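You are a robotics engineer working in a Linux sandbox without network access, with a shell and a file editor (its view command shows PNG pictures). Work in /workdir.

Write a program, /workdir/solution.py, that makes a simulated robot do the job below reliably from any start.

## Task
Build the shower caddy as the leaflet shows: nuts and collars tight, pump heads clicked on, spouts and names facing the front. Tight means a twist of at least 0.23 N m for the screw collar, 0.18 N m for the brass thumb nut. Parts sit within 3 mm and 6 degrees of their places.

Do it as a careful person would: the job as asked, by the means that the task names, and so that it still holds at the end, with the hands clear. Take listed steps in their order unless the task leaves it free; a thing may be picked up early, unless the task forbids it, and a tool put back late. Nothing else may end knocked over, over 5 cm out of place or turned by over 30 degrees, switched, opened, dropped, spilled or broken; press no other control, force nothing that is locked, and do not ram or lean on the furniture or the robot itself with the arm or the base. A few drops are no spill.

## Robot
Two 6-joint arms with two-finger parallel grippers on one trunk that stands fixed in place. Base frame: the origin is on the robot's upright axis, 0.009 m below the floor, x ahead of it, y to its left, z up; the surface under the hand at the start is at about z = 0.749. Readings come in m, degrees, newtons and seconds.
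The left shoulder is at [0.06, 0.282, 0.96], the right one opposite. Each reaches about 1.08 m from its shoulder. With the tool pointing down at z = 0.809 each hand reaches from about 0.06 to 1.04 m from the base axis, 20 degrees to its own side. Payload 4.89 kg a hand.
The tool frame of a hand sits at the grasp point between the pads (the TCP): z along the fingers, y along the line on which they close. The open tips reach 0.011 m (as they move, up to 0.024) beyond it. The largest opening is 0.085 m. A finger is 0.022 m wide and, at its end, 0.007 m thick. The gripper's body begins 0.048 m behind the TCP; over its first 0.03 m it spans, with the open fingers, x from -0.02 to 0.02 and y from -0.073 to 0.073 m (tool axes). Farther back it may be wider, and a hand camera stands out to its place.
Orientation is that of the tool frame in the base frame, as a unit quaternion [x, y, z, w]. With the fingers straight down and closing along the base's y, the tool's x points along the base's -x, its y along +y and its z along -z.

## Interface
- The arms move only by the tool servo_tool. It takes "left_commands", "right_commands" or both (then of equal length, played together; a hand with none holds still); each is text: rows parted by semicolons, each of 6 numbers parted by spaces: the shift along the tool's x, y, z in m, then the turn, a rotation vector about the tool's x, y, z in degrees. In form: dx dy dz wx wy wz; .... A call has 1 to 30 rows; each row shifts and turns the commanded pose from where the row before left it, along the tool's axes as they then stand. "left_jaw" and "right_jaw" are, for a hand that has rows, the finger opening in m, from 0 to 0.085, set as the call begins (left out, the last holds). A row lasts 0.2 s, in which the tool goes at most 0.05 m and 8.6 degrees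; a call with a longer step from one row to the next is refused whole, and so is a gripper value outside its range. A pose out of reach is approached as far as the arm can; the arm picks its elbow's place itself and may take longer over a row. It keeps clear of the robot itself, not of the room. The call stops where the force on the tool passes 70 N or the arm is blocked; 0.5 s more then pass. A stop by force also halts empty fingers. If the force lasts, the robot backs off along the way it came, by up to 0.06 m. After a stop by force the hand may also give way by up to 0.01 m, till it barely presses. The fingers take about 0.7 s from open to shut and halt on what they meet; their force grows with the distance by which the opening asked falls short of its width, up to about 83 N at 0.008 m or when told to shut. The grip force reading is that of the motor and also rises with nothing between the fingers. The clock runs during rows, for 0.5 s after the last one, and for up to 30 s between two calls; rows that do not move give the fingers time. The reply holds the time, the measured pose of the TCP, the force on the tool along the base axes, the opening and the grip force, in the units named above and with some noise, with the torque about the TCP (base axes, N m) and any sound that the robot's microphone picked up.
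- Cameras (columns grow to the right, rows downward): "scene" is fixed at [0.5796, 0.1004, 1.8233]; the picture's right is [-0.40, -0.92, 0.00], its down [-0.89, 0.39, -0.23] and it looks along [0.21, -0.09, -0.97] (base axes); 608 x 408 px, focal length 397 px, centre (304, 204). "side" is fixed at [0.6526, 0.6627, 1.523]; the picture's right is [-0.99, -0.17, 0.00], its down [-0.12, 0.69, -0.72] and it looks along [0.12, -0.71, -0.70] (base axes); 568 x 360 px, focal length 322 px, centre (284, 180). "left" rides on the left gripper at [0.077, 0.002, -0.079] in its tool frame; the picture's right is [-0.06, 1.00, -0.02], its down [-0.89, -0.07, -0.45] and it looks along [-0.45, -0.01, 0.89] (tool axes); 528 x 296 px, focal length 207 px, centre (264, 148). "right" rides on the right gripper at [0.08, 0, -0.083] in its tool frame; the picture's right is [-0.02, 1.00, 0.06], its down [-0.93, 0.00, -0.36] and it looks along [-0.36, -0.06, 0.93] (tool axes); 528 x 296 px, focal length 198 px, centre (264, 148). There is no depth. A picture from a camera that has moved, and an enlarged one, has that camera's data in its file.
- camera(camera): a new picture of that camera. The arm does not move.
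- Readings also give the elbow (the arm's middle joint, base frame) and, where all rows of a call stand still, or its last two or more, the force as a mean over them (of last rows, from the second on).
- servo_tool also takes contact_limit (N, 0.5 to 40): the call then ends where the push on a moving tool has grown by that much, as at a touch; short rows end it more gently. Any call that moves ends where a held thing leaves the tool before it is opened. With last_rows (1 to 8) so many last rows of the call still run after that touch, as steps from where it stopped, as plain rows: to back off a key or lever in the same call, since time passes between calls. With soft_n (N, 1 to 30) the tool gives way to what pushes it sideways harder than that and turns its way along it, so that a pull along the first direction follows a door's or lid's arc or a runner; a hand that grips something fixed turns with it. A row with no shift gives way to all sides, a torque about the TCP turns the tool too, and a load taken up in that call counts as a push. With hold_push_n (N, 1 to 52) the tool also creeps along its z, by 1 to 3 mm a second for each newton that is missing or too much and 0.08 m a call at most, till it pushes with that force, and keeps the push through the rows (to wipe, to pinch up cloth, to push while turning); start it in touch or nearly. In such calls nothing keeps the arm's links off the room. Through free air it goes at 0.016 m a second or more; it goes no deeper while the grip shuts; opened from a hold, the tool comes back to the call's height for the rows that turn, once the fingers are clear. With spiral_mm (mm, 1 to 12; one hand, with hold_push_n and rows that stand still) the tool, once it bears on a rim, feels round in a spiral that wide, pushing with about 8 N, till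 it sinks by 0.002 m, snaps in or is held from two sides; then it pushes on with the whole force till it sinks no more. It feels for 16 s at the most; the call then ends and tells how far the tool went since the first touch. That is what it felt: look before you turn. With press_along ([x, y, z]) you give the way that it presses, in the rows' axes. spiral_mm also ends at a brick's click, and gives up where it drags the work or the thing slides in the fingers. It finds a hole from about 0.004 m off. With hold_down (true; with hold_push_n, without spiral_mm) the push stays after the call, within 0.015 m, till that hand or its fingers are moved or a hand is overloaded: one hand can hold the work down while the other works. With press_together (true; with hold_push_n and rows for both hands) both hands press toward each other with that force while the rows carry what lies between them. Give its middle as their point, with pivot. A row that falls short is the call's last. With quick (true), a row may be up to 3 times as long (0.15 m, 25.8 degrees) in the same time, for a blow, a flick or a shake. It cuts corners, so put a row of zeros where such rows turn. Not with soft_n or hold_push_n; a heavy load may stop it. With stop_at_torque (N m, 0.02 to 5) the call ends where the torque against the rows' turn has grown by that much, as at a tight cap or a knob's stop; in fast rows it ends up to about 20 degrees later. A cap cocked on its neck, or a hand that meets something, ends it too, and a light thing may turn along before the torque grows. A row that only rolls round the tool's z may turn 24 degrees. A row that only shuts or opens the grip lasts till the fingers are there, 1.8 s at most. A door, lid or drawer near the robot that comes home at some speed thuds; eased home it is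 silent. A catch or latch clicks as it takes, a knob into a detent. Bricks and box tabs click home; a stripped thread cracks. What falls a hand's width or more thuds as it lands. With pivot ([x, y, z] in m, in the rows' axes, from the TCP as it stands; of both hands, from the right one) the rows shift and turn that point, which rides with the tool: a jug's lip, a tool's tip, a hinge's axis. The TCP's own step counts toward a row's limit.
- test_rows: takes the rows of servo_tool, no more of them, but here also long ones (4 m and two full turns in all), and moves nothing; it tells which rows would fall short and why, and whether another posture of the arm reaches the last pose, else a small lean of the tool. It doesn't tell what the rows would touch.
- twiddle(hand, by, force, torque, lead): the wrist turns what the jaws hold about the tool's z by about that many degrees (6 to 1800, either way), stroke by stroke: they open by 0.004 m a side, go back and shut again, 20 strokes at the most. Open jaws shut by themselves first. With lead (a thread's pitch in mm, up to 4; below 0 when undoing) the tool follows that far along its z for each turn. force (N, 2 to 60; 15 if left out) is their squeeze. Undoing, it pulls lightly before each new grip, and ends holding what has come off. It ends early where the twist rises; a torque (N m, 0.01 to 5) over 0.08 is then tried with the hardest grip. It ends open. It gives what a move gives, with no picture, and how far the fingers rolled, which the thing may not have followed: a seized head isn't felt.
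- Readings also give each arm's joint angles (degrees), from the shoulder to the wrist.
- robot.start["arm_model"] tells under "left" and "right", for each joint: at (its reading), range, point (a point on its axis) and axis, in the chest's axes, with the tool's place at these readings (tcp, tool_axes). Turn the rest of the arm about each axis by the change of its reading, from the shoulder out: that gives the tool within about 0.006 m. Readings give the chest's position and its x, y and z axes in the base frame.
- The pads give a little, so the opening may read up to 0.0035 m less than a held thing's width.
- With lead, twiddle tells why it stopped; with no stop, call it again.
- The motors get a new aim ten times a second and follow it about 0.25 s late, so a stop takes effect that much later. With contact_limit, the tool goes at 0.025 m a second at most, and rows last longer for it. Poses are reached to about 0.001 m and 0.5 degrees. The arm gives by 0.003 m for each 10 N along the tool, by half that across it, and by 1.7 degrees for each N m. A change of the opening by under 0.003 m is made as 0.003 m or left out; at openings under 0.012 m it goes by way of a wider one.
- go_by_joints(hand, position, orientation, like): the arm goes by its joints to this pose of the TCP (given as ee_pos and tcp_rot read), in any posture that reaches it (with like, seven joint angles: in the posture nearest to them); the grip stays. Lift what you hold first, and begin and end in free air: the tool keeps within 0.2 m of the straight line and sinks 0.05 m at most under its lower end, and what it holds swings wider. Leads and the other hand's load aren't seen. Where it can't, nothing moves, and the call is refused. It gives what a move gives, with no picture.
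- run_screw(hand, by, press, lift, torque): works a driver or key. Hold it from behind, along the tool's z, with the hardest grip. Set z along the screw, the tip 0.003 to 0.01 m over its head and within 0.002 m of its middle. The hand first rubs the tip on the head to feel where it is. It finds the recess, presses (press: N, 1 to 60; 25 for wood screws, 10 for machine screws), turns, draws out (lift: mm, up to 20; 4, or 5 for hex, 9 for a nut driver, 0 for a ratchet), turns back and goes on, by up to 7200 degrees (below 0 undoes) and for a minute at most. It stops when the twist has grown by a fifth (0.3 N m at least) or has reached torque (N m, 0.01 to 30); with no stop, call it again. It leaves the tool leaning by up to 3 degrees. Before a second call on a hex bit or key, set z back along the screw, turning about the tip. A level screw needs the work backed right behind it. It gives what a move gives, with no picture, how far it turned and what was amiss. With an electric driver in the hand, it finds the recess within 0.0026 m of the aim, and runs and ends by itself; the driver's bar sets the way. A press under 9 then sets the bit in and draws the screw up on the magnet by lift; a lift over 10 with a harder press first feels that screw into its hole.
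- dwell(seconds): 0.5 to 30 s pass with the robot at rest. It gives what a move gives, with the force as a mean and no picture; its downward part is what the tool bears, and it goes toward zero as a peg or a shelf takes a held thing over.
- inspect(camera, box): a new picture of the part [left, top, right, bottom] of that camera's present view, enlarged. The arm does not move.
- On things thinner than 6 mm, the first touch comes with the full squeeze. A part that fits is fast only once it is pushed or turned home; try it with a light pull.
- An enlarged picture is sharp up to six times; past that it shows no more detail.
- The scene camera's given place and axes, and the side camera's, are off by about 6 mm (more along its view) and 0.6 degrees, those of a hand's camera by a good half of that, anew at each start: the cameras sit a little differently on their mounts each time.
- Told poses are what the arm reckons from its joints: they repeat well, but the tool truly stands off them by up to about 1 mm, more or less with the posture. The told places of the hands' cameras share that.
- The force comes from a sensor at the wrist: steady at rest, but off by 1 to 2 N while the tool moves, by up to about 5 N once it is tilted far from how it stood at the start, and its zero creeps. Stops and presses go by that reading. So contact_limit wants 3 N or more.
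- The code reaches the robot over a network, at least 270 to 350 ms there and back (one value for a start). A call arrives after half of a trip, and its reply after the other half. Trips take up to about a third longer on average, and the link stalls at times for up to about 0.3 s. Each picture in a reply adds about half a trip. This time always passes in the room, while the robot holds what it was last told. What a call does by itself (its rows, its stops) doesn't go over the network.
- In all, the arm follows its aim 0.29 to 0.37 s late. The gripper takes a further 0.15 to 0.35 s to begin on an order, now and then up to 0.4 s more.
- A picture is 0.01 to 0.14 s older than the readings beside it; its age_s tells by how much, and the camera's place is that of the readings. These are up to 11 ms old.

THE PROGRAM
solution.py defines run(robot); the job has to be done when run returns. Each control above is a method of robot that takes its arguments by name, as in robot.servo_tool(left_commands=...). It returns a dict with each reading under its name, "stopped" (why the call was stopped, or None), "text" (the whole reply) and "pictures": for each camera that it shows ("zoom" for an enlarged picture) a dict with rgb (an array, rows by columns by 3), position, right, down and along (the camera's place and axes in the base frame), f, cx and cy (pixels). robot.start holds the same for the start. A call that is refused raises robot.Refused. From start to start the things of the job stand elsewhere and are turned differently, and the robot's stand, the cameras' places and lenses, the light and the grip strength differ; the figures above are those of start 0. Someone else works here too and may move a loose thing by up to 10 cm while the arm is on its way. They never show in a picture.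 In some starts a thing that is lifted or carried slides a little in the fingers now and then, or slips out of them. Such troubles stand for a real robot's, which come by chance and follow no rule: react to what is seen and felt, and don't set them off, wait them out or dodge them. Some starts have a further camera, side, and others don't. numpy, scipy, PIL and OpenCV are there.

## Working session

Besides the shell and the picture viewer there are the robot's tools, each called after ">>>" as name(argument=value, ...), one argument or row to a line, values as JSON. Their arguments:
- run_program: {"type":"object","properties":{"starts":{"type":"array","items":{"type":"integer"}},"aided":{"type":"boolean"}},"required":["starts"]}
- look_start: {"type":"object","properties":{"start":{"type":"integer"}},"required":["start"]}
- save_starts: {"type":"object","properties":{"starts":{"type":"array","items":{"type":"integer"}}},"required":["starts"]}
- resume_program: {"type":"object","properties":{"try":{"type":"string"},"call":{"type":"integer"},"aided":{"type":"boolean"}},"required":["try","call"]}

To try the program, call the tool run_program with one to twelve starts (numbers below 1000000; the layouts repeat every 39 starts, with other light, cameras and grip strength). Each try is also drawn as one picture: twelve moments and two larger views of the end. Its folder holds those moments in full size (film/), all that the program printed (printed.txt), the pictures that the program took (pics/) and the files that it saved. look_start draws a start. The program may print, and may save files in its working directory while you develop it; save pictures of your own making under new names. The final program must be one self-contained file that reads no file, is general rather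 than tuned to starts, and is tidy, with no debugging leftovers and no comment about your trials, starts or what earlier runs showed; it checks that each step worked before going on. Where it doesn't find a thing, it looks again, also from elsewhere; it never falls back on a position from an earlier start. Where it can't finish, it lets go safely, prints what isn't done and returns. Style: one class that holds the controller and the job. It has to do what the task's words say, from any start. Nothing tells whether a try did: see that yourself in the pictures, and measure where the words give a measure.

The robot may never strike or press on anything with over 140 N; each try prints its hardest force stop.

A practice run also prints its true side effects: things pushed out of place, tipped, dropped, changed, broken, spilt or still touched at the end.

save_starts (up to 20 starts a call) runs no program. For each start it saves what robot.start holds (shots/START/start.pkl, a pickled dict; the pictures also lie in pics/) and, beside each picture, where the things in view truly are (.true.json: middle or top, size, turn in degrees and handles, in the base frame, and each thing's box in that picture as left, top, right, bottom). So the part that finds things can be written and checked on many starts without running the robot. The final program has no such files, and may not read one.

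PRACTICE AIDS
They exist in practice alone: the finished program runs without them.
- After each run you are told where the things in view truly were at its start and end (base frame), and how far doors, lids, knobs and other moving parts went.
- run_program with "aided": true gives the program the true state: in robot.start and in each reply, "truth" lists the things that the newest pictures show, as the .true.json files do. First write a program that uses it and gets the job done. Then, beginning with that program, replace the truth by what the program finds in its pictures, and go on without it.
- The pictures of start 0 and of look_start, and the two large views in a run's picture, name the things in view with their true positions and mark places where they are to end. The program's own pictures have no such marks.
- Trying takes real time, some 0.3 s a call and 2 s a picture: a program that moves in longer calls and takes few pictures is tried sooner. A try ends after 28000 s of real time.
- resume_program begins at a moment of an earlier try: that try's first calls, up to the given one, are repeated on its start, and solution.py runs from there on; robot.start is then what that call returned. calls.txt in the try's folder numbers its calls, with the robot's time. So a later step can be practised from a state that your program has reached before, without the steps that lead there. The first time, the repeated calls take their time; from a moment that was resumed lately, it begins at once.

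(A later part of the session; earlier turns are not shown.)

```bash
cd /workdir && cat src/a_geometry.py src/b_parts.py
```

```text
"""Builds the shower caddy: tray, bottles, lock plate, nuts, pumps, collars, heads, name plates.

Every part has a small solid model. Parts are found by colour and outline and measured by fitting
the model's edges to the hand cameras' pictures. Grips and paths are planned over a height map.
Lengths are in mm and angles in degrees; a pose is a 4x4 matrix in the robot's base frame.
"""
import itertools
from types import SimpleNamespace as Record

import cv2
import numpy as np
from scipy import ndimage
from scipy.spatial.transform import Rotation

X, Y, Z = np.eye(3)
HANDS = {"left": 1, "right": -1}


# ---------------------------------------------------------------- poses

def frame(shift=(0, 0, 0), turn=(0, 0, 0)):
    """The pose, or stack of poses, with this origin and rotation vector."""
    shift, turn = np.broadcast_arrays(np.asarray(shift, float), np.asarray(turn, float))
    pose = np.zeros(shift.shape[:-1] + (4, 4))
    axes = Rotation.from_rotvec(np.radians(turn).reshape(-1, 3)).as_matrix()
    pose[..., :3, :3] = axes.reshape(shift.shape[:-1] + (3, 3))
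    pose[..., :3, 3] = shift
    pose[..., 3, 3] = 1
    return pose


def about(axis, angle):
    return frame(turn=np.multiply.outer(angle, axis))


def moved(pose, shift=(0, 0, 0), turn=(0, 0, 0), pivot=None):
    """The pose turned about the pivot (its own origin by default) and shifted, in base axes."""
    pivot = pose[..., :3, 3] if pivot is None else np.asarray(pivot)
    return frame(pivot + shift, turn) @ frame(-pivot) @ pose


def apply(pose, points):
    """Points given in the pose's frame, in the outer frame."""
    if np.ndim(points) == 1:
        return pose[..., :3, :3] @ points + pose[..., :3, 3]
    return points @ np.swapaxes(pose[..., :3, :3], -1, -2) + pose[..., None, :3, 3]


def turn_between(a, b):
    """The rotation vector, in base axes, that turns pose a like pose b."""
    return np.degrees(Rotation.from_matrix(b[..., :3, :3] @ np.swapaxes(a[..., :3, :3], -1, -2)).as_rotvec())


def heading(pose):
    return np.degrees(np.arctan2(pose[..., 1, 0] - pose[..., 0, 1], pose[..., 0, 0] + pose[..., 1, 1]))


def lean(tool):
    return np.degrees(np.arccos(np.clip(-tool[..., 2, 2], -1, 1)))


def wrap(angle):
    return (angle + 180) % 360 - 180


def length(vectors):
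    return np.linalg.norm(vectors, axis=-1)


def unit(vectors):
    return vectors / np.maximum(length(vectors), 1e-9)[..., None]


inverse = np.linalg.inv


# ---------------------------------------------------------------- solid models

def turned(profile, x=0, y=0, a=0, b=0, sign=1):
    """Slices of a body that stands out by each (height, radius) from a 2a by 2b rectangle."""
    return [(x, y, a, b, z0, z1, r0, r1, sign) for (z0, r0), (z1, r1) in zip(profile, profile[1:]) if z1 > z0]


def block(a, b, z0, z1, x=0, y=0, r=0, sign=1):
    return turned([(z0, r), (z1, r)], x, y, a - r, b - r, sign)


def hollow(a, b, z0, z1, x=0, y=0, r=0):
    """A pocket that is open at the top; from height 0 it goes right through."""
    return block(a, b, z0, z1, x, y, r, -1)


def bore(r, z0, z1, x=0):
    return hollow(r, r, z0, z1, x, 0, r)


def distance(shape, points):
    """The signed distance of points from a shape."""
    x, y, a, b, z0, z1, r0, r1, sign = shape.astype(np.float32).T
    px, py, pz = np.moveaxis(points.astype(np.float32)[..., None], -2, 0)
    dx, dy = abs(px - x) - a, abs(py - y) - b
    flat = np.sqrt(np.maximum(dx, 0) ** 2 + np.maximum(dy, 0) ** 2) + np.minimum(np.maximum(dx, dy), 0)
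    side = flat - r0 - (r1 - r0) * np.clip((pz - z0) / (z1 - z0), 0, 1)
    low, high = z0 - 99 * ((sign < 0) & (z0 <= 0)), z1 + 999 * (sign < 0)
    gap = np.maximum(side, np.maximum(low.astype(np.float32) - pz, pz - high.astype(np.float32)))
    return np.maximum(gap[..., sign > 0].min(-1), -gap[..., sign < 0].min(-1, initial=999))


def ring(x, y, a, b, z, r, corner=9):
    """The closed outline of a slice at one height."""
    angles = np.radians(np.add.outer([0, 90, 180, 270], np.linspace(0, 90, corner if r else 1))).ravel()
    signs = np.repeat([(1, 1), (-1, 1), (-1, -1), (1, -1)], len(angles) // 4, axis=0)
    points = np.c_[signs * (a, b) + (x, y) + r * np.c_[np.cos(angles), np.sin(angles)], np.full(len(angles), z)]
    return np.vstack([points, points[:1]])


def trace(line, step):
    """Evenly spaced points of a polyline, each followed by the line's direction there."""
    run = np.r_[0, np.cumsum(length(np.diff(line, axis=0)))]
    count = int(round(run[-1] / step))
    at = (np.arange(count) + 0.5) * run[-1] / max(count, 1)
    piece = np.searchsorted(run, at) - 1
    along = unit(line[piece + 1] - line[piece])
    return np.c_[line[piece] + along * (at - run[piece])[:, None], along]


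def hulls(shape):
    """The corner points of each convex piece of a shape."""
    return [np.vstack([ring(x, y, a, b, z0, r0, 5), ring(x, y, a, b, z1, r1, 5)])
            for x, y, a, b, z0, z1, r0, r1, sign in shape if sign > 0]


def skin(shape, step):
    """Points over the sides of a shape."""
    rings = [ring(x, y, a, b, z0 + t * (z1 - z0), r0 + t * (r1 - r0), 3)
             for x, y, a, b, z0, z1, r0, r1, sign in shape if sign > 0
             for t in np.linspace(0, 1, 1 + int(np.ceil((z1 - z0) / step / 1.5)))]
    points = np.vstack(rings + [trace(line, step)[:, :3] for line in rings])
    return points[np.unique(np.round(points / (step / 3)), axis=0, return_index=True)[1]]


def edges(shape, eye, step):
    """Points and directions along the creases of a shape and its contours as seen from the eye."""
    lines, below, above = [], {}, {}
    for x, y, a, b, z0, z1, r0, r1, sign in shape:
        below[x, y, a, b, z1, r1] = above[x, y, a, b, z0, r0] = np.degrees(np.arctan2(r1 - r0, z1 - z0))
        for cx, cy in sorted({(x + i * a, y + j * b) for i in (1, -1) for j in (1, -1)}):
            toward = np.arctan2(eye[1] - cy, eye[0] - cx)
            graze = (r0 + (r1 - r0) * (eye[2] - z0) / (z1 - z0)) / max(np.hypot(eye[0] - cx, eye[1] - cy), 1e-6)
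            if r0 == r1 == 0:
                lines.append(np.array([(cx, cy, z0), (cx, cy, z1)]))
            elif sign > 0 and abs(graze) < 1:
                for angle in (toward + np.arccos(graze), toward - np.arccos(graze)):
                    c, s = np.cos(angle), np.sin(angle)
                    if c * (cx - x) >= 0 and s * (cy - y) >= 0:
                        lines.append(np.array([(cx + r0 * c, cy + r0 * s, z0), (cx + r1 * c, cy + r1 * s, z1)]))
    found = [trace(line, step) for line in lines]
    for rim in {**below, **above}:
        points = trace(ring(*rim, corner=17), step)
        if abs(below.get(rim, 90) - above.get(rim, -90)) < 35:
            rays = eye - points[:, :3]
            outward = (rays * np.cross(points[:, 3:], Z)).sum(1)
            lower, upper = (outward * np.cos(slant) - rays[:, 2] * np.sin(slant)
                            for slant in np.radians([below.get(rim, 90), above.get(rim, -90)]))
            points = points[lower * upper < 0]
        found.append(points)
    found = np.vstack(found)
    return found[abs(distance(shape, found[:, :3])) < 0.1]


def hidden(shape, points, eye):
    """Which of the points the shape hides from the eye."""
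    rays = unit(eye - points)
    x, y, a, b, z0, z1, r0, r1, _ = shape.T
    r = np.maximum(r0, r1)
    box = np.array([np.min([x - a - r, y - b - r, z0], axis=1), np.max([x + a + r, y + b + r, z1], axis=1)])
    crossing = (box[:, None] - points) / np.where(abs(rays) < 1e-9, 1e-9, rays)
    gone = np.maximum(crossing.min(0).max(1), 0.6)
    end = np.minimum(crossing.max(0).min(1), length(eye - points) - 30)
    blocked = np.zeros(len(points), bool)
    for _ in range(40):
        live = np.flatnonzero(~blocked & (gone < end))
        if not len(live):
            break
        gap = distance(shape, points[live] + gone[live, None] * rays[live])
        blocked[live] = gap < -0.12
        gone[live] += np.maximum(gap, 0) + 0.4 + 0.02 * gone[live]
    return blocked


def tip(opening):
    """How far the fingertips reach beyond the TCP at this opening."""
    return np.sqrt(57 ** 2 - (opening / 2 - 5.5) ** 2) - 32.4


def finger_shape(opening):
    end, inner = tip(opening), opening / 2
    steps = [(11, 0, 7.5, 0, 37.5), (9, 7.5, 13, 6.5, 38), (14, 0, 20, 38, 43), (19, 0, 33, 43, 48 + end)]
    return np.array([piece for side in (1, -1) for a, y0, y1, near, far in steps
                     for piece in block(a, (y1 - y0) / 2, end - far, end - near, y=side * (inner + (y0 + y1) / 2))])


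HAND_SHAPE = np.array(block(20, 71, -100, -48) + block(38, 38, -300, -72, r=38)
                      + block(14, 20, -120, -83, x=-43) + block(14, 14, -112, -81, x=82) + block(18, 7, -125, -100, x=55))


# ---------------------------------------------------------------- the kit, at its nominal size

COLUMNS = (-70, 0, 70)
POSTS = (-126, 126)
ROW, TRAY_ROW, NAME_ROW = 28, -25.1, -58.1

SHAPES = {
    "base": block(142, 66, 0, 6)
    + block(103.35, 21.3, 6, 12, y=TRAY_ROW) + hollow(101.2, 19.15, 6, 12, y=TRAY_ROW)
    + sum((block(27.35, 27.35, 6, 18, x, ROW) + hollow(24.95, 24.95, 6, 18, x, ROW)
           + block(29.2, 5.2, 6, 14, x, NAME_ROW) + hollow(26.9, 2.95, 6, 14, x, NAME_ROW) for x in COLUMNS), [])
    + sum((turned([(6, 7), (106, 7), (106, 3), (130, 3)], x, ROW) for x in POSTS), []),
    "tray": block(100, 18, 0, 18, r=6) + hollow(98, 16, 2, 18, r=4),
    "bottle": turned([(0, 6.6), (2, 8.6), (89.6, 8.6), (93.9, 7.5), (97.1, 4.4), (98.2, 0.1)], a=15.5, b=15.5)
    + turned([(98.2, 12), (121.6, 12), (122.6, 11)]) + bore(8.5, 60, 122.6),
    "plate": block(138, 21, 0, 6) + sum((bore(13.35, 0, 6, x) for x in COLUMNS), [])
    + sum((bore(3.42, 0, 6, x) for x in POSTS), []),
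    "nut": turned([(0, 7), (5, 7), (5, 11.4), (6, 12.4), (14, 12.4), (15, 11.4)]) + bore(3.2, 0, 15),
    "pump": turned([(0, 2.5), (65, 2.5), (77, 7.5), (101.5, 7.5), (101.5, 10), (103.5, 10), (103.5, 11.6),
                    (105.5, 11.6), (105.5, 6.5), (121, 6.5), (123, 5), (123, 3.5), (139, 3.5), (140, 2.5)]),
    "collar": turned([(0, 14.5), (1, 15.5), (14, 15.5), (15, 14.5)]) + bore(7.1, 0, 15),
    "head": turned([(0, 10.5), (9, 10.5), (17, 12), (19.5, 11)]) + block(4, 18, 10, 18, y=-26),
    "name": block(26, 2, 0, 28),
    "rack": block(90, 18, 101, 111) + block(5, 18, 8, 101, x=85) + block(5, 18, 8, 101, x=-85)
    + block(90, 28, 0, 8),
}


def grip(point, closing, width, room, cost=0, lifts=True):
    """A pinch at a point, along each closing direction, that may reach `room` below the point."""
    return Record(point=np.array(point, float), closing=np.atleast_1d(closing), width=width, room=room,
                  cost=cost, lifts=lifts)


def kind(colour, sides, grips=(), squeeze=6, entry=0, push=4, stands=(0,), lies=()):
    """sides: in how many turns it looks the same; entry: how far above its seat it meets its guide;
    stands: heights at which it may stand at first; lies: turns into which it may fall."""
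    return Record(colour=colour, sides=sides, grips=grips, squeeze=squeeze, entry=entry, push=push, stands=stands,
                  lies=lies)


ROUND = 36
ANY = range(0, 180, 10)
KINDS = {
    "base": kind("light", 1, [grip((0, -1.45, 9.5), 90, 9, 2.7, 12)]
                 + [grip((x, ROW, 13), 0, 20.1, 5.5, lifts=False) for x in (-35, 35)], squeeze=20),
    "plate": kind("light", 2, [grip((x, 0, 3.5), 90, 42, 2.8, abs(x) / 6) for x in (0, -35, 35, -70, 70)],
                  squeeze=8, entry=24, stands=(12, 0)),
    "tray": kind("light", 2, [grip((x, 0, 16), 90, 36, 3.2, abs(x) / 6) for x in (0, -40, 40)],
                 squeeze=4.5, entry=6, lies=(90 * X, 180 * X)),
    "rack": kind("wood", 2),
    "bottle": kind(None, 4, [grip((0, 0, 113), ANY, 24, 9), grip((0, 0, 118), ANY, 24, 9, 10)],
                   squeeze=7.5, entry=12, lies=(90 * X,)),
    "pump": kind("light", ROUND, [grip((0, 0, 114), ANY, 13, 7), grip((0, 0, 132), ANY, 7, 7, 25)],
                 squeeze=7, entry=104, push=10, stands=(10,), lies=(85 * X,)),
    "name": kind(None, 1, [grip((0, 0, 22), 0, 52, 6), grip((0, 0, 25), 0, 52, 4, 5), grip((0, 0, 22), 90, 4, 7, 25)],
                 squeeze=5, entry=8, stands=(6, 0), lies=(90 * X,)),
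    "head": kind("dark", 1, [grip((0, 0, 12), range(-30, 31, 10), 24, 8)], entry=4, lies=(180 * Y,)),
    "collar": kind("dark", ROUND, [grip((0, 0, 8), ANY, 31, 6.5)], entry=38, lies=(90 * X,)),
    "nut": kind("brass", ROUND, [grip((0, 0, 10), ANY, 24.8, 8.3)], entry=12, lies=(180 * X, 90 * X)),
}
HEAD_TOP = kind("dark", ROUND, [grip((0, 0, 19.5), ANY, 0, 0.01)])


def leaflet(colours):
    """The steps in their order. place: where in the base's frame the part is let go; host: what guides it there;
    sink: how far it is then screwed or pressed down."""
    def step(name, place, host, colour=None, sink=0, pitch=0, torque=0):
        return Record(name=name, colour=colour, place=np.array(place, float), host=host, sink=sink, pitch=pitch,
                      torque=torque, done=False)

    return [step("tray", (0, TRAY_ROW, 6), "base"),
            *(step("bottle", (x, ROW, 6), "base", colour) for x, colour in zip(COLUMNS, colours)),
            step("plate", (0, ROW, 106), "base"),
            *(step("nut", (x, ROW, 118), "plate", sink=6, pitch=1, torque=0.18) for x in POSTS),
            *(step("pump", (x, ROW, 25.5), "bottle") for x in COLUMNS),
            *(step("collar", (x, ROW, 127.6), "pump", sink=6, pitch=3, torque=0.23) for x in COLUMNS),
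            *(step("head", (x, ROW, 162), "collar", sink=6.5) for x in COLUMNS),
            *(step("name", (x, NAME_ROW, 6), "base", colour) for x, colour in zip(COLUMNS, colours))]
```

```bash
cd /workdir && cat src/c_vision.py
```

```text
# ---------------------------------------------------------------- pictures

def camera_pose(picture):
    axes = np.array([picture["right"], picture["down"], picture["along"]]).T
    return frame(1000 * np.asarray(picture["position"]), np.degrees(Rotation.from_matrix(axes).as_rotvec()))


def new_view(camera, picture):
    """A picture with its camera data, its log colours and the direction of its edges at every pixel."""
    light = cv2.GaussianBlur((picture["rgb"].astype(np.float32) / 255) ** 2.2, (0, 0), 0.7)
    gx, gy = (cv2.Sobel(perceived(light), -1, i, 1 - i, scale=1 / 8) for i in (1, 0))
    xx, xy, yy = (cv2.GaussianBlur(g.sum(2), (0, 0), 0.8) for g in (gx * gx, gx * gy, gy * gy))
    noise = float(np.percentile((xx + yy)[::3, ::3], 30)) + 0.05
    r, g, b = np.moveaxis(np.log(255 * light ** (1 / 2.2) + 4), -1, 0)
    told = camera_pose(picture)
    return Record(camera=camera, light=light, tone=np.dstack([r - b, g - (r + b) / 2, (r + g + b) / 3]),
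                  grain=np.dstack([xx - yy, 2 * xy]) / (xx + yy + 4 * noise)[..., None], noise=noise ** 0.5,
                  told=told, pose=told, f=picture["f"], centre=np.array([picture["cx"], picture["cy"]]) - 0.5,
                  size=np.array(light.shape[1::-1]), tool=None, blockers=[], masks={})


def perceived(light):
    return 255 * (np.maximum(light, 0) + 0.001) ** 0.25


def shade(view, colour):
    """The pixels of a colour. Tones are redness, greenness and brightness relative to the table."""
    if colour not in view.masks:
        red, green, bright = np.moveaxis(view.tone, -1, 0)
        warm = red - 0.36
        redder, greener = red - view.wood[0], green - view.wood[1]
        grey = (abs(warm) < 0.21) & (abs(green) < 0.09)
        view.masks = {name: mask.astype(np.uint8) for name, mask in {
            "table": (abs(red - 0.02) < 0.13) & (abs(green) < 0.06) & (abs(bright + 0.1) < 0.6),
            "light": grey & (bright > -0.15),
            "dark": (grey & (bright < -0.15)) | ((warm < 0) & (abs(green) < 0.09) & (bright < -0.7)),
            "green": (green > 0.12) & (green > 0.55 * warm),
            "pink": (green < -0.09) & (green < -0.33 * warm) & (warm > 0),
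            "orange": (warm > 0.35) & (green > -0.33 * warm) & (greener < 0.32 * redder - 0.06),
            "brass": (warm > 0.2) & (greener > 0.13 * redder + 0.035) & (green < 0.7 * warm),
            "wood": (abs(redder) < 0.22) & (abs(greener - 0.2 * redder) < 0.045),
        }.items()}
    return view.masks[colour]


def project(view, points, pose=None):
    pose = view.pose if pose is None else pose
    local = (points - pose[:3, 3]) @ pose[:3, :3]
    return view.centre + view.f * local[..., :2] / np.maximum(local[..., 2:], 5)


def sight(view, pixel, through, normal=Z):
    """Where a pixel's ray meets the plane through a point."""
    ray = view.pose[:3, :3] @ np.r_[(pixel - view.centre) / view.f, 1]
    return view.pose[:3, 3] + ray * ((through - view.pose[:3, 3]) @ normal) / (ray @ normal)


def pixel_size(view, point):
    return max((point - view.pose[:3, 3]) @ view.pose[:3, 2], 60) / view.f


def within(view, pixels, margin=2):
    return np.all((pixels >= margin) & (pixels <= view.size - 1 - margin), axis=-1)


def sample(image, pixels, mode=cv2.INTER_LINEAR):
    grid = np.asarray(pixels, np.float32).reshape(len(pixels), -1, 2)
    values = cv2.remap(image, grid, None, mode, borderMode=cv2.BORDER_REPLICATE)
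    return values.reshape(pixels.shape[:-1] + image.shape[2:])


def fill(canvas, outlines, value):
    """Paints the convex hull of each set of pixels."""
    for pixels in outlines:
        corners = np.round(16 * np.clip(pixels, -9000, 9000)).astype(np.int32)
        cv2.fillConvexPoly(canvas, cv2.convexHull(corners), value, shift=4)
    return canvas


def seen_edges(view, shape, pose, others=(), spacing=4):
    """The edges of a shape, in its own frame, that neither it nor the other (shape, pose) pairs hide."""
    eye = view.pose[:3, 3]
    middle = apply(pose, Z * shape[:, 5].max() / 2)
    found = edges(shape, apply(inverse(pose), eye), max(spacing * pixel_size(view, middle), 0.4))
    found = found[within(view, project(view, apply(pose, found[:, :3])))]
    for body, place in [(shape, pose), *others]:
        back = inverse(place)
        found = found[~hidden(body, apply(back @ pose, found[:, :3]), apply(back, eye))]
    return found


def edge_pixels(view, found, pose, camera=None):
    """Where edge points fall in a view, and their normals there."""
    pixels = project(view, apply(pose, found[:, :3]), camera)
    along = unit(project(view, apply(pose, found[:, :3] + 0.1 * found[:, 3:]), camera) - pixels)
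    return pixels, along[:, ::-1] * (-1, 1)


def doubled(normals):
    return np.c_[normals[:, 0] ** 2 - normals[:, 1] ** 2, 2 * normals[:, 0] * normals[:, 1]]


def support(view, found, pose):
    """From 0 to 1: how well the picture shows these edges."""
    if len(found) < 12:
        return 0.0
    pixels, normals = edge_pixels(view, found, pose)
    return float(np.mean((sample(view.grain, pixels) * doubled(normals)).sum(1)))


def nearest_edges(view, pixels, normals, spread):
    """How far along its normal the picture's edge lies from each pixel, and how clear that edge is."""
    offsets = np.arange(-2.5 * spread - 1, 2.5 * spread + 1.01, 0.25)
    lines = pixels[:, None] + offsets[:, None] * normals[:, None]
    beside = (normals[:, ::-1] * (-1.5, 1.5))[:, None]
    profile = sum(sample(view.light, lines + k * beside, cv2.INTER_CUBIC) for k in (-1, 0, 1)) / 3
    slope, contrast = (length(ndimage.gaussian_filter1d(p, 2, axis=1, order=1))
                       for p in (profile, 4 * perceived(profile) / view.noise))
    peaks = (slope == ndimage.maximum_filter1d(slope, 15, axis=1)) & (contrast > 1.5)
    score = (peaks * contrast ** 0.7 * np.exp(-0.5 * (offsets / spread) ** 2))[:, 1:-1]
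    best, rows = score.argmax(1) + 1, np.arange(len(pixels))
    before, peak, after = (slope[rows, best + k] for k in (-1, 0, 1))
    between = np.clip(0.5 * (before - after) / np.minimum(before - 2 * peak + after, -1e-12), -1, 1)
    return offsets[best] + 0.25 * between, score.any(1) * np.minimum(contrast[rows, best] / 6, 1)


def adjust(sightings, place, sigmas, spreads):
    """Fits parameters with these prior sigmas to the (view, edges) sightings.

    place(x) gives, for each sighting, the pose of its edges and the pose of its camera.
    """
    sigmas = np.asarray(sigmas, float)
    x = np.zeros(len(sigmas))

    def pixels_at(values):
        return np.vstack([project(view, apply(pose, found[:, :3]), camera)
                          for (view, found), (pose, camera) in zip(sightings, place(values * sigmas))])

    start = pixels_at(x)
    motion = np.stack([100 * (pixels_at(step) - start) for step in 0.01 * np.eye(len(x))], axis=-1)
    for spread in spreads:
        misses, normals, weights = [], [], []
        for (view, found), (pose, camera) in zip(sightings, place(x * sigmas)):
            pixels, across = edge_pixels(view, found, pose, camera)
            miss, clear = nearest_edges(view, pixels, across, spread)
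            misses.append(miss)
            normals.append(across)
            weights.append(clear * min(1, 40 / len(clear)))
        misses, weights = np.concatenate(misses), np.concatenate(weights)
        slopes = (motion * np.vstack(normals)[..., None]).sum(1)
        step = np.zeros(len(x))
        for _ in range(6):
            trust = weights / (1 + ((misses - slopes @ step) / (0.5 * spread)) ** 2) / spread ** 2
            step = np.linalg.solve((slopes.T * trust) @ slopes + np.eye(len(x)), slopes.T @ (trust * misses) - x)
        x += step
    return x * sigmas


def silhouette(view, thing, pose):
    return [project(view, apply(pose, hull)) for hull in thing.hulls]


def sweep(view, thing, poses, reach, normal=Z, others=()):
    """Slides the thing, in each of the poses, over the picture. Returns the best score and pose."""
    size = pixel_size(view, apply(poses[0], thing.middle))
    cell = max(1.0, np.clip(reach / 8, thing.radius / 120, thing.radius / 20) / size)
    colour = shade(view, thing.colour).astype(np.float32) - shade(view, "table")
    evidence = cv2.resize(np.dstack([view.grain * max(1, 0.6 * cell), colour]).astype(np.float32), None,
                          fx=1 / cell, fy=1 / cell, interpolation=cv2.INTER_AREA)
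    span = int(reach / size / cell) + 1
    evidence = np.pad(cv2.GaussianBlur(evidence, (0, 0), 0.7), ((span, span + 2), (span, span + 2), (0, 0)))
    best = (-1.0, poses[0])
    for pose in poses:
        found = seen_edges(view, thing.shape, pose, others, 2 * cell)
        if len(found) < 12:
            continue
        pixels, normals = edge_pixels(view, found, pose)
        cells = ((pixels + 0.5) / cell).astype(int)
        low, high = cells.min(0), cells.max(0) + 1
        lines = np.zeros((*(high - low)[::-1], 2), np.float32)
        np.add.at(lines, tuple((cells - low).T[::-1]), doubled(normals) / len(cells))
        area = fill(np.zeros(lines.shape[:2], np.float32),
                    [(outline + 0.5) / cell - 0.5 - low for outline in silhouette(view, thing, pose)], 1)
        template = np.dstack([lines, 0.5 * area / max(area.sum(), 1)]).astype(np.float32)
        window = evidence[low[1]:high[1] + 2 * span, low[0]:high[0] + 2 * span]
        _, score, _, where = cv2.minMaxLoc(cv2.matchTemplate(window, template, cv2.TM_CCORR))
        if score > best[0]:
            anchor = apply(pose, found[:, :3].mean(0))
            there = sight(view, project(view, anchor) + (np.array(where) - span) * cell, anchor, normal)
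            best = (score, moved(pose, there - anchor))
    return best


def refine(views, thing, pose, sigmas, axes=np.eye(3), pivot=None, others=()):
    """Fits the thing's edges to the views, free by sigmas along and about the axes. Returns support and pose."""
    pivot = apply(pose, thing.middle) if pivot is None else pivot
    for spreads in ((4, 3, 2, 2), (1.5, 1, 1, 0.7)):
        sightings = [(view, seen_edges(view, thing.shape, pose, [*view.blockers, *others])) for view in views]
        sightings = [(view, found) for view, found in sightings if len(found) >= 12]
        if not sightings:
            return 0.0, pose

        def place(x, start=pose, count=len(sightings)):
            grown = frame(thing.middle) @ np.diag([1 + x[6]] * 3 + [1]) @ frame(-thing.middle)
            return [(moved(start, axes @ x[:3], axes @ x[3:6], pivot) @ grown, None)] * count

        pose = place(np.r_[adjust(sightings, place, (*sigmas, 0.003), spreads)[:6], 0])[0][0]
    return np.average([support(view, found, pose) for view, found in sightings],
                      weights=[len(found) for _, found in sightings]), pose


def coverage(view, thing, pose, colour):
    """The share of the thing's outline in the picture that has this colour."""
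    area = fill(np.zeros(view.size[::-1], np.uint8), silhouette(view, thing, pose), 1)
    for shape, place in view.blockers:
        fill(area, [project(view, apply(place, hull)) for hull in hulls(shape)], 0)
    return (area & shade(view, colour)).sum() / max(area.sum(), 1)


def pad_edges(opening):
    """The clearest edges of the two finger pads, in the tool's frame."""
    lines = [((11, 1.6, -35), (11, 1.6, -5)), ((11, 6.65, -35), (11, 6.65, -5)), ((11, 2, -37.5), (11, 6.5, -37.5)),
             ((-11, 0, -30), (-11, 0, -5)), ((-7, 0, 0), (7, 0, 0))]
    return np.vstack([trace((np.array(line) + (0, opening / 2, tip(opening))) * (1, side, 1), 1)
                      for line in lines for side in (1, -1)])
```

```bash
cd /workdir && cat src/d_plan.py
```

```text
# ---------------------------------------------------------------- reach and room

CELL, MAP_CORNER, MAP_SIZE = 1.5, np.array([400, -900]), (640, 1200)
FULL_SPAN, FULL_SPIN, FULL_LEAN = 806, 168, 52
STILL, DOWN = np.eye(4), about(Y, 180)
HAND_SKIN = skin(HAND_SHAPE, 16)


def cells(points):
    index = np.clip((points[..., :2] - MAP_CORNER) / CELL + 0.5, 0, np.array(MAP_SIZE) - 1).astype(int)
    return index[..., 0], index[..., 1]


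def ground_plan(corners):
    return ((corners[:, :2] - MAP_CORNER) / CELL)[:, ::-1]


def widened(chart, margin):
    size = 2 * round(margin / CELL) + 1
    return cv2.dilate(chart, cv2.getStructuringElement(cv2.MORPH_ELLIPSE, (size, size)))


def narrowed(mask, margin):
    return 1 - widened(1 - mask, margin)


def relief(floor, things):
    """The height map of these things on the floor."""
    chart = floor.copy()
    for corners in sorted((apply(thing.pose, hull) for thing in things for hull in thing.hulls),
                          key=lambda corners: corners[:, 2].max()):
        fill(chart, [ground_plan(corners)], float(corners[:, 2].max()))
    return np.maximum(chart, floor)


def underside(shape):
    """Points over the bottom and the sides of a shape."""
    x, y, a, b, z, _, r, _, _ = shape[0]
    grid = np.mgrid[-a:a + 0.1:16, -b:b + 0.1:16, :1].reshape(3, -1).T
    return np.vstack([grid + (x, y, z), skin(shape, 16)])


def headroom(chart, points):
    """How far the lowest of each set of points lies above a height map."""
    return (points[..., 2] - chart[cells(points)]).min(-1, initial=999)


def posture(hand, tools):
    """For tool poses: the arm's span, the last joint's angle, the way out from the shoulder, the arm's underside."""
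    side = HANDS[hand]
    shoulder = np.array([60, 420 * side, 960])
    wrist = tools[..., :3, 3] - 242 * tools[..., :3, 2] - shoulder
    swing = np.arctan2(wrist[..., 1], wrist[..., 0]) + side * np.arcsin(134 / np.maximum(length(wrist[..., :2]), 134))
    outward = np.stack([np.cos(swing), np.sin(swing), 0 * swing], -1)
    across = np.cross(Z, outward)
    link = unit(np.cross(tools[..., :3, 2], across))
    forearm = wrist - 100 * link + 134 * side * across
    spin = np.degrees(np.arctan2((link * tools[..., :3, 1]).sum(-1), -(link * tools[..., :3, 0]).sum(-1)))
    underside = [share * forearm - side * aside * across - 52 * Z
                 for share in (1.04, 1, 0.95, 0.89, 0.83, 0.77) for aside in range(-50, 180 if share > 0.9 else 50, 45)]
    return Record(span=length(forearm), spin=spin, outward=outward, underside=shoulder + np.stack(underside, -2))


def grasps(thing, scale):
    """All tool poses, in the thing's frame, that pinch it. Those of one family differ only by its symmetry."""
    found, outside = [], skin(thing.shape, 16)
    for hold in thing.kind.grips:
        closing, tilt = (grid.ravel() for grid in np.meshgrid(np.r_[hold.closing, hold.closing + 180], range(-50, 51, 5)))
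        sin, cos = abs(np.sin(np.radians(tilt))), np.cos(np.radians(tilt))
        aside = np.maximum(11 - hold.room * scale / (2 * sin + 1e-9), 0)
        depth = (hold.room * scale - (11 - aside) * sin) / cos
        on_pad = np.c_[-np.sign(tilt) * aside, 0 * tilt, tip(hold.width * scale) - depth]
        poses = frame(hold.point * scale) @ about(Z, closing - 90) @ about(Y, 180 + tilt) @ frame(-on_pad)
        found += [Record(pose=pose, hold=hold, point=hold.point * scale, width=hold.width * scale, closing=turn,
                         tilt=slant, cost=hold.cost + 0.5 * abs(slant),
                         family=(*np.round(back[:3, 3], 1), slant, turn % (360 // thing.kind.sides)))
                  for pose, back, turn, slant in zip(poses, inverse(poses), closing, tilt)
                  if distance(HAND_SHAPE, apply(back, outside)).min() > 6]
    return found


def strain(hand, tools, opening, charts, lift):
    """A cost for each tool pose, for reach and for tight quarters; infinite where the hand cannot get there."""
    low, high = posture(hand, tools), posture(hand, moved(tools, lift * Z))
    span = np.maximum(low.span, high.span)
    cost = np.maximum(span - 770, 0) / 3 + (low.spin / 60) ** 2
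    cost[(span > FULL_SPAN) | (span < 300) | (abs(low.spin) > FULL_SPIN) | (lean(tools) > FULL_LEAN)] = np.inf
    live = np.isfinite(cost)
    fingers = apply(tools[live], skin(finger_shape(opening), 6))
    body = np.concatenate([apply(tools[live], HAND_SKIN), low.underside[live]], axis=1)
    for points, margin, room, price in ((fingers, 2, 0.3, np.inf), (fingers, 5, 0.3, 12), (fingers, 10, 0.3, 4),
                                        (body, 10, 6, np.inf), (body, 20, 16, 10)):
        cost[live] += np.where(headroom(charts[margin], points) < room, price, 0)
    return cost


def pair(picks, places):
    """The cheapest plan to take a thing by one of the picks and set it down by one of the places."""
    plans = [Record(cost=cost + places[key][0] + grasp.cost, hand=key[0], pick=grasp, place=places[key][1])
             for key, (cost, grasp) in picks.items() if key in places]
    return min(plans, key=lambda plan: plan.cost, default=None)


def glide(hand, start, goal, shares):
    """Poses on the way between two poses; the hand turns the way round that its last joint allows."""
    ends = np.array([start, goal])
    headings = heading(ends @ DOWN)
    leans = turn_between(about(Z, headings) @ DOWN, ends)
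    arms = posture(hand, ends)
    wanted = np.diff(np.degrees(np.arctan2(arms.outward[:, 1], arms.outward[:, 0])) - arms.spin)[0]
    twist = wanted + wrap(headings[1] - headings[0] - wanted)
    blend = np.c_[1 - shares, shares]
    return frame(blend @ ends[:, :3, 3], blend @ leans) @ about(Z, headings[0] + shares * twist) @ DOWN


def straight(start, goal, step=40.0, turn=7.5):
    """The poses, one for each row, that lead from the start to the goal."""
    shift, rotation = goal[:3, 3] - start[:3, 3], turn_between(start, goal)
    count = int(max(length(shift) / step, length(rotation) / turn)) + 1
    shares = np.arange(1, count + 1)[:, None] / count
    return list(moved(start, shares * shift, shares * rotation))


def eased(start, goal):
    """As straight, but with a short first and last row."""
    shift, rotation = goal[:3, 3] - start[:3, 3], turn_between(start, goal)
    if length(shift) < 12:
        return straight(start, goal)
    share = min(8 / length(shift), 0.3)
    first, last = (moved(start, part * shift, part * rotation) for part in (share, 1 - share))
    return straight(start, first) + straight(first, last) + straight(last, goal)


def steps_along(poses):
    return list(inverse(np.array(poses[:-1])) @ np.array(poses[1:]))


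def station(hand, point, turn, tilt):
    """A tool pose given for the left hand, mirrored for the right one."""
    return frame(np.multiply(point, (1, HANDS[hand], 1)), HANDS[hand] * turn * Z) @ about(Y, -tilt) @ DOWN


def reachable(hand, tools):
    """Tool poses drawn back toward the shoulder as far as they are out of reach."""
    arms = posture(hand, tools)
    return moved(tools, -np.maximum(arms.span - FULL_SPAN - 5, 0)[..., None] * arms.outward)


def route(hand, start, goal, room):
    """Poses that rise, cross and stop over the goal. room(tools) tells how far each pose could sink."""
    count = len(straight(start, goal)) + 1
    while length(turn_between(*np.swapaxes([glide(hand, start, goal, np.array([i, i + 1]) / count)
                                            for i in (0, count // 2, count - 1)], 0, 1))).max() > 7.5:
        count += 2
    dense = glide(hand, start, goal, np.linspace(0, 1, 6 * count + 1))
    for _ in range(3):
        least = dense[:, 2, 3] - room(dense)
        least[[0, -1]] = np.maximum(least[[0, -1]], (start[2, 3], goal[2, 3]))
        least = ndimage.maximum_filter1d(least, 13)
        dense[:, 2, 3] = np.minimum(np.maximum.accumulate(least), np.maximum.accumulate(least[::-1])[::-1])
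        if posture(hand, dense).span.max() < FULL_SPAN + 7:
            break
        dense = reachable(hand, dense)
    return dense[::6]
```

```bash
cd /workdir && cat src/e_look.py
```

```text
# ---------------------------------------------------------------- the job

class CaddyBuilder:
    """Finds the kit, brings the base within reach and puts the parts on in the leaflet's order."""

    APPROACH, RELEASE = 14, 8
    TRIES = 6
    COLOURS = ("green", "orange", "pink")
    PARK = ((420, 600, 1100), 0, 0)
    LOOKOUTS = (((660, 170, 1080), 0, -8), ((780, 480, 1050), -50, -5), ((520, 520, 1100), -15, 0))

    def __init__(self, robot):
        self.robot = robot
        self.reading, self.tools = None, {}
        self.note(robot.start)
        self.lens = {camera: robot.start["pictures"][camera] for camera in ("scene", *HANDS)}
        self.mount = {hand: inverse(self.tool(hand)) @ camera_pose(self.lens[hand]) for hand in HANDS}
        self.fix = {camera: np.eye(4) for camera in self.lens}
        self.cast = {}
        self.wood = np.array([0.9, 0.06])
        self.scale = 1.0
        self.table = 740.0
        self.floor = np.full(MAP_SIZE, self.table, np.float32)
        self.things = []
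        self.base = None
        self.held = None
        self.grasps = {}
        self.steps = leaflet(self.COLOURS)

    # ------------------------------------------------------------ readings and pictures

    def note(self, reply):
        self.reading = reply
        for hand in HANDS:
            turn = np.degrees(Rotation.from_quat(reply[f"{hand}_tcp_rot"]).as_rotvec())
            self.tools[hand] = frame(1000 * np.array(reply[f"{hand}_ee_pos"]), turn)

    def tool(self, hand):
        return self.tools[hand]

    def gap(self, hand):
        return 1000 * self.reading[f"{hand}_finger_gap"]

    def force(self, hand):
        return np.array(self.reading[f"{hand}_contact_force"])

    def twist(self, hand):
        return self.reading[f"{hand}_wrist_torque"][2]

    def enlarge(self, camera, box):
        return self.robot.inspect(camera=camera, box=[int(edge) for edge in box])["pictures"]["zoom"]

    def develop(self, camera, picture):
        """Makes a view with the camera's true place, the fingers before it and tones relative to the table."""
        view = new_view(camera, picture)
        view.pose = view.told @ self.fix[camera]
        if camera in HANDS:
            view.tool = view.told @ inverse(self.mount[camera])
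            view.blockers = [(finger_shape(self.gap(camera)), view.tool)]
        if camera not in self.cast:
            pixels = project(view, np.mgrid[680:1050:8, -450:450:8, :1].reshape(3, -1).T + self.table * Z)
            tones = sample(view.tone, pixels[within(view, pixels)])
            self.cast[camera] = np.median(tones[tones[:, 0] < np.percentile(tones[:, 0], 30) + 0.08], axis=0)
            tones = (tones - self.cast[camera])[:, :2]
            for spread in (0.36, 0.2, 0.1) if camera == "scene" else ():
                self.wood = np.median([self.wood, *tones[length((tones - self.wood) * (1, 3)) < spread]], axis=0)
        view.tone, view.wood = view.tone - self.cast[camera], self.wood
        table = length(view.tone[::3, ::3, :2]) < 0.06
        if table.mean() > 0.03:
            view.tone[..., 2] -= np.median(view.tone[::3, ::3, 2][table])
        return view

    def overview(self, camera):
        """All that a camera sees, twice enlarged."""
        high, wide = np.array(self.lens[camera]["rgb"].shape[:2]) // 2
        tiles = [[self.enlarge(camera, (x, y, x + wide, y + high)) for x in (0, wide)] for y in (0, high)]
        whole = np.vstack([np.hstack([tile["rgb"] for tile in row]) for row in tiles])
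        return camera, dict(tiles[0][0], rgb=whole)

    def close_up(self, hand, points, margin):
        """A hand camera's picture, enlarged as far as it still shows the points with a margin."""
        lens = self.lens[hand]
        local = apply(inverse(self.tool(hand) @ self.mount[hand] @ self.fix[hand]), points)
        depth = np.maximum(local[:, 2:], 40)
        size = np.array(lens["rgb"].shape[1::-1])
        low = np.maximum((lens["f"] * (local[:, :2] - margin) / depth).min(0) + size / 2, 0)
        high = np.minimum((lens["f"] * (local[:, :2] + margin) / depth).max(0) + size / 2, size)
        half = np.floor(size / 2 * np.clip(((high - low) / size).max(), 1 / 6, 1))
        middle = np.clip(np.round((low + high) / 2), half, size - half)
        view = self.develop(hand, self.enlarge(hand, (*(middle - half), *(middle + half))))
        self.tools[hand] = view.tool
        return view

    def survey(self, lookouts):
        """Overviews by both hands from the lookouts, after one by the scene camera with the arms clear."""
        pictures = []
        for lookout in lookouts:
            self.station_both(*lookout)
            pictures += [self.overview(hand) for hand in HANDS]
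        self.station_both(*self.PARK)
        return [self.develop(*picture) for picture in [self.overview("scene"), *pictures]]

    # ------------------------------------------------------------ finding things

    def new_thing(self, name, colour=None):
        shape = np.array(SHAPES[name], float) * np.r_[[self.scale] * 8, 1]
        corners = np.vstack(hulls(shape))
        middle = (corners.min(0) + corners.max(0)) / 2 * (1, 1, 0.1 if name == "base" else 1)
        return Record(name=name, kind=KINDS[name], colour=colour or KINDS[name].colour, shape=shape,
                      hulls=hulls(shape), corners=corners, middle=middle, pose=None, seat=None, checked=False,
                      radius=length((corners - middle) * (1, 1, 0.3)).max())

    def resting(self, thing, fallen):
        """The ways in which a thing may rest on the table, with its middle over the origin."""
        poses = [frame((self.table + level * self.scale) * Z) for level in thing.kind.stands]
        for turn in thing.kind.lies if fallen else ():
            lowest = apply(frame(turn=turn), thing.corners)[:, 2].min()
            poses.append(frame((self.table - lowest) * Z, turn))
        return [moved(pose, -apply(pose, thing.middle) * (1, 1, 0)) for pose in poses]

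    def others(self, *but):
        return [thing for thing in self.things if not any(thing is other for other in but)]

    def blobs(self, view, thing):
        """The middle and half extent, in pixels, of each patch of the thing's colour that nothing known explains."""
        known = [outline for other in self.things if other.colour == thing.colour
                 for outline in silhouette(view, other, other.pose)]
        known += [project(view, apply(place, hull)) for shape, place in view.blockers for hull in hulls(shape)]
        explained = cv2.dilate(fill(np.zeros(view.size[::-1], np.uint8), known, 1), np.ones((7, 7)))
        mask = cv2.morphologyEx(shade(view, thing.colour) & (1 - explained), cv2.MORPH_OPEN, np.ones((3, 3)))
        _, _, stats, middles = cv2.connectedComponentsWithStats(mask)
        found = []
        for (_, _, wide, high, area), pixel in zip(stats[1:], middles[1:]):
            point = sight(view, pixel, (self.table + thing.middle[2]) * Z)
            size = pixel_size(view, point)
            least = 0.15 * np.prod(np.sort(np.ptp(thing.corners, axis=0))[:2])
            on_table = 500 < point[0] < 1170 and -1 < self.floor[cells(point)] - self.table < 50
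            if on_table and max(least, 40) < area * size ** 2 < 40 * thing.radius ** 2 + 9000:
                found.append((pixel, max(wide, high) / 2 * size))
        return found

    def match(self, view, thing, rest, pixel, reach):
        """The best score and pose of a thing that rests so near a pixel, whichever way it is turned."""
        middle = sight(view, pixel, apply(rest, thing.middle))
        sides = thing.kind.sides * (2 if thing.name == "name" else 1) if rest[2, 2] > 0.9 else 1
        poses = frame(middle * (1, 1, 0)) @ about(Z, np.arange(0, 360 / sides, 10 if sides > 2 else 6)) @ rest
        return sweep(view, thing, poses, np.clip(reach, 15, 200))

    def settle(self, views, thing, pose, reach=6, swing=4, depth=0.25, others=()):
        """Searches the first view near a pose, then fits the thing to all views. Returns support and pose."""
        turns = [0] if thing.kind.sides == ROUND and abs(pose[2, 2]) > 0.9 else np.linspace(-swing, swing, 7)
        poses = moved(pose, turn=np.outer(turns, Z), pivot=apply(pose, thing.middle))
        _, pose = sweep(views[0], thing, poses, reach, others=[*views[0].blockers, *others])
        tilt = 3 if thing.name in ("name", "pump") else 0.1
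        return refine(views, thing, pose, (3, 3, depth, tilt, tilt, 3), others=others)

    def spot(self, views, wanted, fallen=False):
        """Looks for the wanted things, all of one colour, and adds those that it finds to the known ones."""
        wanted = list(wanted)
        for view in views:
            guesses = [(*self.match(view, thing, rest, pixel, reach), thing.name)
                       for thing in {thing.name: thing for thing in wanted}.values()
                       for pixel, reach in self.blobs(view, thing) for rest in self.resting(thing, fallen)]
            guesses.sort(key=lambda guess: -guess[0])
            fits = []
            for score, pose, name in guesses[:2 * len(wanted) + 3]:
                thing = next(thing for thing in wanted if thing.name == name)
                _, pose = self.settle([view], thing, pose)
                clear, pose = refine(views, thing, pose, (3, 3, 0.3, 0.1, 0.1, 3), others=self.screens(thing, pose))
                filled = np.max([coverage(each, thing, pose, thing.colour) for each in views])
                fits.append((clear + 0.3 * score, clear, filled, name, pose))
            for _, clear, filled, name, pose in sorted(fits, key=lambda fit: -fit[0]):
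                thing = next((thing for thing in wanted if thing.name == name), None)
                if thing and clear > 0.35 and filled > 0.3 and not self.taken(thing, pose):
                    thing.pose, thing.clear = pose, clear
                    self.things.append(thing)
                    wanted = [other for other in wanted if other is not thing]
            if not wanted:
                return

    def screens(self, thing, pose, near=170):
        """The shapes and poses of what stands near enough to hide the thing."""
        slot = [(np.array(block(60, 18, 0, 8 * self.scale) + hollow(60, 2.6, 1, 8)), pose)]
        return slot * self.racked(thing, pose) + [(other.shape, other.pose) for other in self.others(thing)
                                                  if length((other.pose - pose)[:2, 3]) < near + other.radius]

    def racked(self, thing, pose):
        """Whether this is a name plate that stands in its wooden rack."""
        return bool(thing.name == "name" and not thing.seat and pose[2, 2] > 0.9 and 3 < pose[2, 3] - self.table < 9)

    def fit(self, view, thing, reach):
        """Measures a thing that should be within reach of where it is thought to be."""
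        clear, pose = self.settle([view], thing, thing.pose, reach, others=self.screens(thing, thing.pose))
        if clear < 0.35:
            raise RuntimeError(f"the {thing.name} is not where it should be")
        thing.pose = pose

    def locate(self, hand, thing, reach):
        view = self.close_up(hand, apply(thing.pose, thing.corners), reach + 3)
        self.fit(view, thing, reach)
        return view

    def read_name(self, view, thing):
        """Turns a name plate's pose so that its lettering faces the front. Returns whether it had to."""
        facing = np.sign(apply(inverse(thing.pose), view.pose[:3, 3])[1])
        face = np.mgrid[-21:21:0.5, :1, 11:23:0.5].reshape(3, -1).T + 2 * facing * Y
        paleness = sample(view.light, project(view, apply(thing.pose, self.scale * face))).min(1)
        dull, bright = np.percentile(paleness, (25, 93))
        thing.checked = bright / dull
        if (bright > 1.35 * dull) == (facing < 0):
            return False
        thing.pose = thing.pose @ about(Z, 180)
        return True

    def map_floor(self, views):
        """Maps the table top, with the stands on it as low humps and the leaflet as a high one."""
        ground = np.dstack([np.moveaxis(np.indices(MAP_SIZE), 0, -1) * CELL + MAP_CORNER, np.full(MAP_SIZE, self.table)])
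        bare = np.zeros(MAP_SIZE, np.uint8)
        for view in views:
            pixels = project(view, ground)
            bare |= sample(shade(view, "table"), pixels, cv2.INTER_NEAREST) & within(view, pixels)
        patches, _ = ndimage.label(narrowed(bare, 6))
        top = cv2.findNonZero((patches == 1 + np.bincount(patches.ravel())[1:].argmax()).astype(np.uint8))
        top = widened(fill(np.zeros(MAP_SIZE, np.uint8), [top[:, 0]], 1), 3)
        loose = fill(np.zeros(MAP_SIZE, np.uint8), [ground_plan(apply(thing.pose, thing.corners)) for thing in self.things
                                                    if thing.name not in ("plate", "name")], 1)
        unexplained = top & (1 - bare) & (1 - widened(loose, 8))
        self.floor = np.where(top, self.table, self.table - 50).astype(np.float32)
        self.floor[widened(narrowed(unexplained, 3), 3) > 0] = self.table + 11 * self.scale
        self.floor[widened(narrowed(unexplained, 48), 68) & unexplained > 0] = self.table + 300

    def taken(self, thing, pose):
        """Whether a known thing already fills the place."""
        core = apply(pose, thing.middle + 0.7 * (thing.corners - thing.middle))
        return any(np.mean(distance(other.shape, apply(inverse(other.pose), core)) < 1) > 0.15
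                   for other in self.others(thing) if other.name not in ("rack", "base"))

    def missing(self):
        """New things for all of the kit that is not known, in groups that may be mistaken for each other."""
        groups = [[(name, None, 1)] for name in ("base", "plate", "tray", "rack")]
        groups += [[(name, colour, 1)] for name in ("bottle", "name") for colour in self.COLOURS]
        groups += [[("pump", None, 3)], [("head", None, 3), ("collar", None, 3)], [("nut", None, 2)]]
        groups = [[self.new_thing(name, colour) for name, colour, count in group
                   for _ in range(count - len(self.known(name, colour)))] for group in groups]
        return [group for group in groups if group]

    def known(self, name, colour=None):
        return [thing for thing in self.things if thing.name == name and colour in (None, thing.colour)]

    def aim_at_fingers(self, hand, views):
        """Corrects a hand camera's place so that it sees the pads where they are."""
        pads = pad_edges(self.gap(hand))
        grain = cv2.GaussianBlur(sum(view.grain for view in views), (0, 0), 1.5)
        shifts = np.mgrid[-10:10.1:1, -10:10.1:0.8, -12:12.1:1].reshape(3, -1).T
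        pixels = project(views[0], pads[::3, :3] - shifts[:, None], self.mount[hand])
        normals = edge_pixels(views[0], pads[::3], np.eye(4), self.mount[hand])[1]
        rough = moved(self.mount[hand], shifts[(sample(grain, pixels) * doubled(normals)).sum((1, 2)).argmax()])
        x = adjust([(view, pads) for view in views], lambda x: [(np.eye(4), moved(rough, x[:3], x[3:]))] * len(views),
                   (3, 3, 3, 0.3, 0.3, 0.3), (3, 2, 1.5, 1, 0.7))
        self.fix[hand] = inverse(self.mount[hand]) @ moved(rough, x[:3], x[3:])
        for view in views:
            view.pose = view.told @ self.fix[hand]

    def gauge(self, views):
        """Finds the base and, from where the hands' sight lines to it meet, the kit's size and the table's height."""
        for view in views:
            guesses = []
            for self.scale in (0.94, 1.0, 1.06):
                base = self.new_thing("base")
                for pixel, reach in self.blobs(view, base):
                    score, pose = self.match(view, base, self.resting(base, False)[0], pixel, reach)
                    guesses += [(score, self.scale, base, pose @ about(Z, turn)) for turn in (0, 180)]
            fits = [(*self.settle([view], base, pose, 12, depth=20), scale, base)
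                    for _, scale, base, pose in sorted(guesses, key=lambda guess: -guess[0])[:6]]
            clear, pose, self.scale, base = max(fits, key=lambda fit: fit[0], default=(0, None, 1.0, None))
            if clear > 0.4:
                break
        else:
            raise RuntimeError("the base is not to be seen")
        eye = view.pose[:3, 3]
        stretch = (self.table - eye[2]) / (pose[2, 3] - eye[2])
        self.scale *= stretch
        base, pose = self.new_thing("base"), moved(pose, (pose[:3, 3] - eye) * (stretch - 1))
        fits = [(view.pose[:3, 3], *self.settle([view], base, pose, 35, 2, 20)) for view in views]
        good = sorted(fits[1:], key=lambda fit: -fit[1])[:4]
        system = np.vstack([np.c_[np.eye(3), eye - seen[:3, 3]] for eye, _, seen in good])
        *where, stretch = np.linalg.lstsq(system, np.concatenate([eye for eye, _, _ in good]), rcond=None)[0]
        self.scale, self.table = self.scale * stretch, where[2]
        base = self.new_thing("base")
        base.pose = frame(where, heading(good[0][2]) * Z)
        self.base, self.things = base, [base]
        eye, _, seen = fits[0]
        views[0].pose = moved(views[0].pose, where - (eye + (seen[:3, 3] - eye) * stretch))
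        self.fix["scene"] = inverse(views[0].told) @ views[0].pose

    def calibrate(self, views, things):
        """Fits the cameras' places, the kit's size and the table's height to the pads and to these things."""
        cameras = list(self.fix)
        items = [(view, i, seen_edges(view, thing.shape, thing.pose, view.blockers + self.screens(thing, thing.pose), 6))
                 for view in views for i, thing in enumerate(things)]
        items = [item for item in items if len(item[2]) >= 12]
        items += [(view, None, pad_edges(self.gap(view.camera))) for view in views if view.camera in HANDS]

        def unpack(x):
            fixes = {camera: self.fix[camera] @ frame(part[:3], part[3:])
                     for camera, part in zip(cameras, x[2:20].reshape(3, 6))}
            return fixes, [moved(thing.pose, (dx, dy, x[1]), turn * Z)
                           for thing, (dx, dy, turn) in zip(things, x[20:].reshape(-1, 3))]

        def place(x):
            fixes, poses = unpack(x)
            grow = np.diag([1 + x[0]] * 3 + [1])
            return [(view.tool if i is None else poses[i] @ grow, view.told @ fixes[view.camera]) for view, i, _ in items]

        sigmas = [0.02, 5] + [10] * 3 + [0.6] * 3 + ([2] * 3 + [0.3] * 3) * 2 + [3, 3, 1] * len(things)
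        x = adjust([(view, found) for view, _, found in items], place, sigmas, (3, 2, 1.5, 1, 1))
        self.fix, poses = unpack(x)
        self.scale, self.table = self.scale * (1 + x[0]), self.table + x[1]
        for thing in self.things:
            vars(thing).update(vars(self.new_thing(thing.name, thing.colour)), pose=moved(thing.pose, x[1] * Z))
        for thing, pose in zip(things, poses):
            thing.pose = pose
        for view in views:
            view.pose = view.told @ self.fix[view.camera]

    def first_look(self):
        views = self.survey(self.LOOKOUTS)
        for hand in HANDS:
            self.aim_at_fingers(hand, [view for view in views if view.camera == hand])
        self.gauge(views)
        self.calibrate(views, self.things)
        for name in ("plate", "tray"):
            self.spot(views, [self.new_thing(name)])
        self.calibrate(views, self.things)
        for group in self.missing():
            if group[0].name in ("rack", "bottle"):
                self.spot(views, group)
        self.map_floor(views)
        for group in self.missing():
            self.spot(views, group)
        self.calibrate(views, [thing for thing in self.things if thing.name in ("base", "plate", "collar", "nut")])
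        self.map_floor(views)
        return views

    def review(self):
        """Looks the table over again: forgets what is not where it was, and finds what is missing."""
        for lookouts in (self.LOOKOUTS[:1], self.LOOKOUTS):
            views = self.survey(lookouts)
            for thing in self.others(self.base, *self.known("rack")):
                if not thing.seat:
                    clear, _ = refine(views, thing, thing.pose, (2, 2, 0.3, 0.1, 0.1, 2), others=self.screens(thing, thing.pose))
                    if clear < 0.35:
                        self.things = self.others(thing)
            for group in self.missing():
                self.spot(views, group, fallen=True)
            if not self.missing():
                return
```

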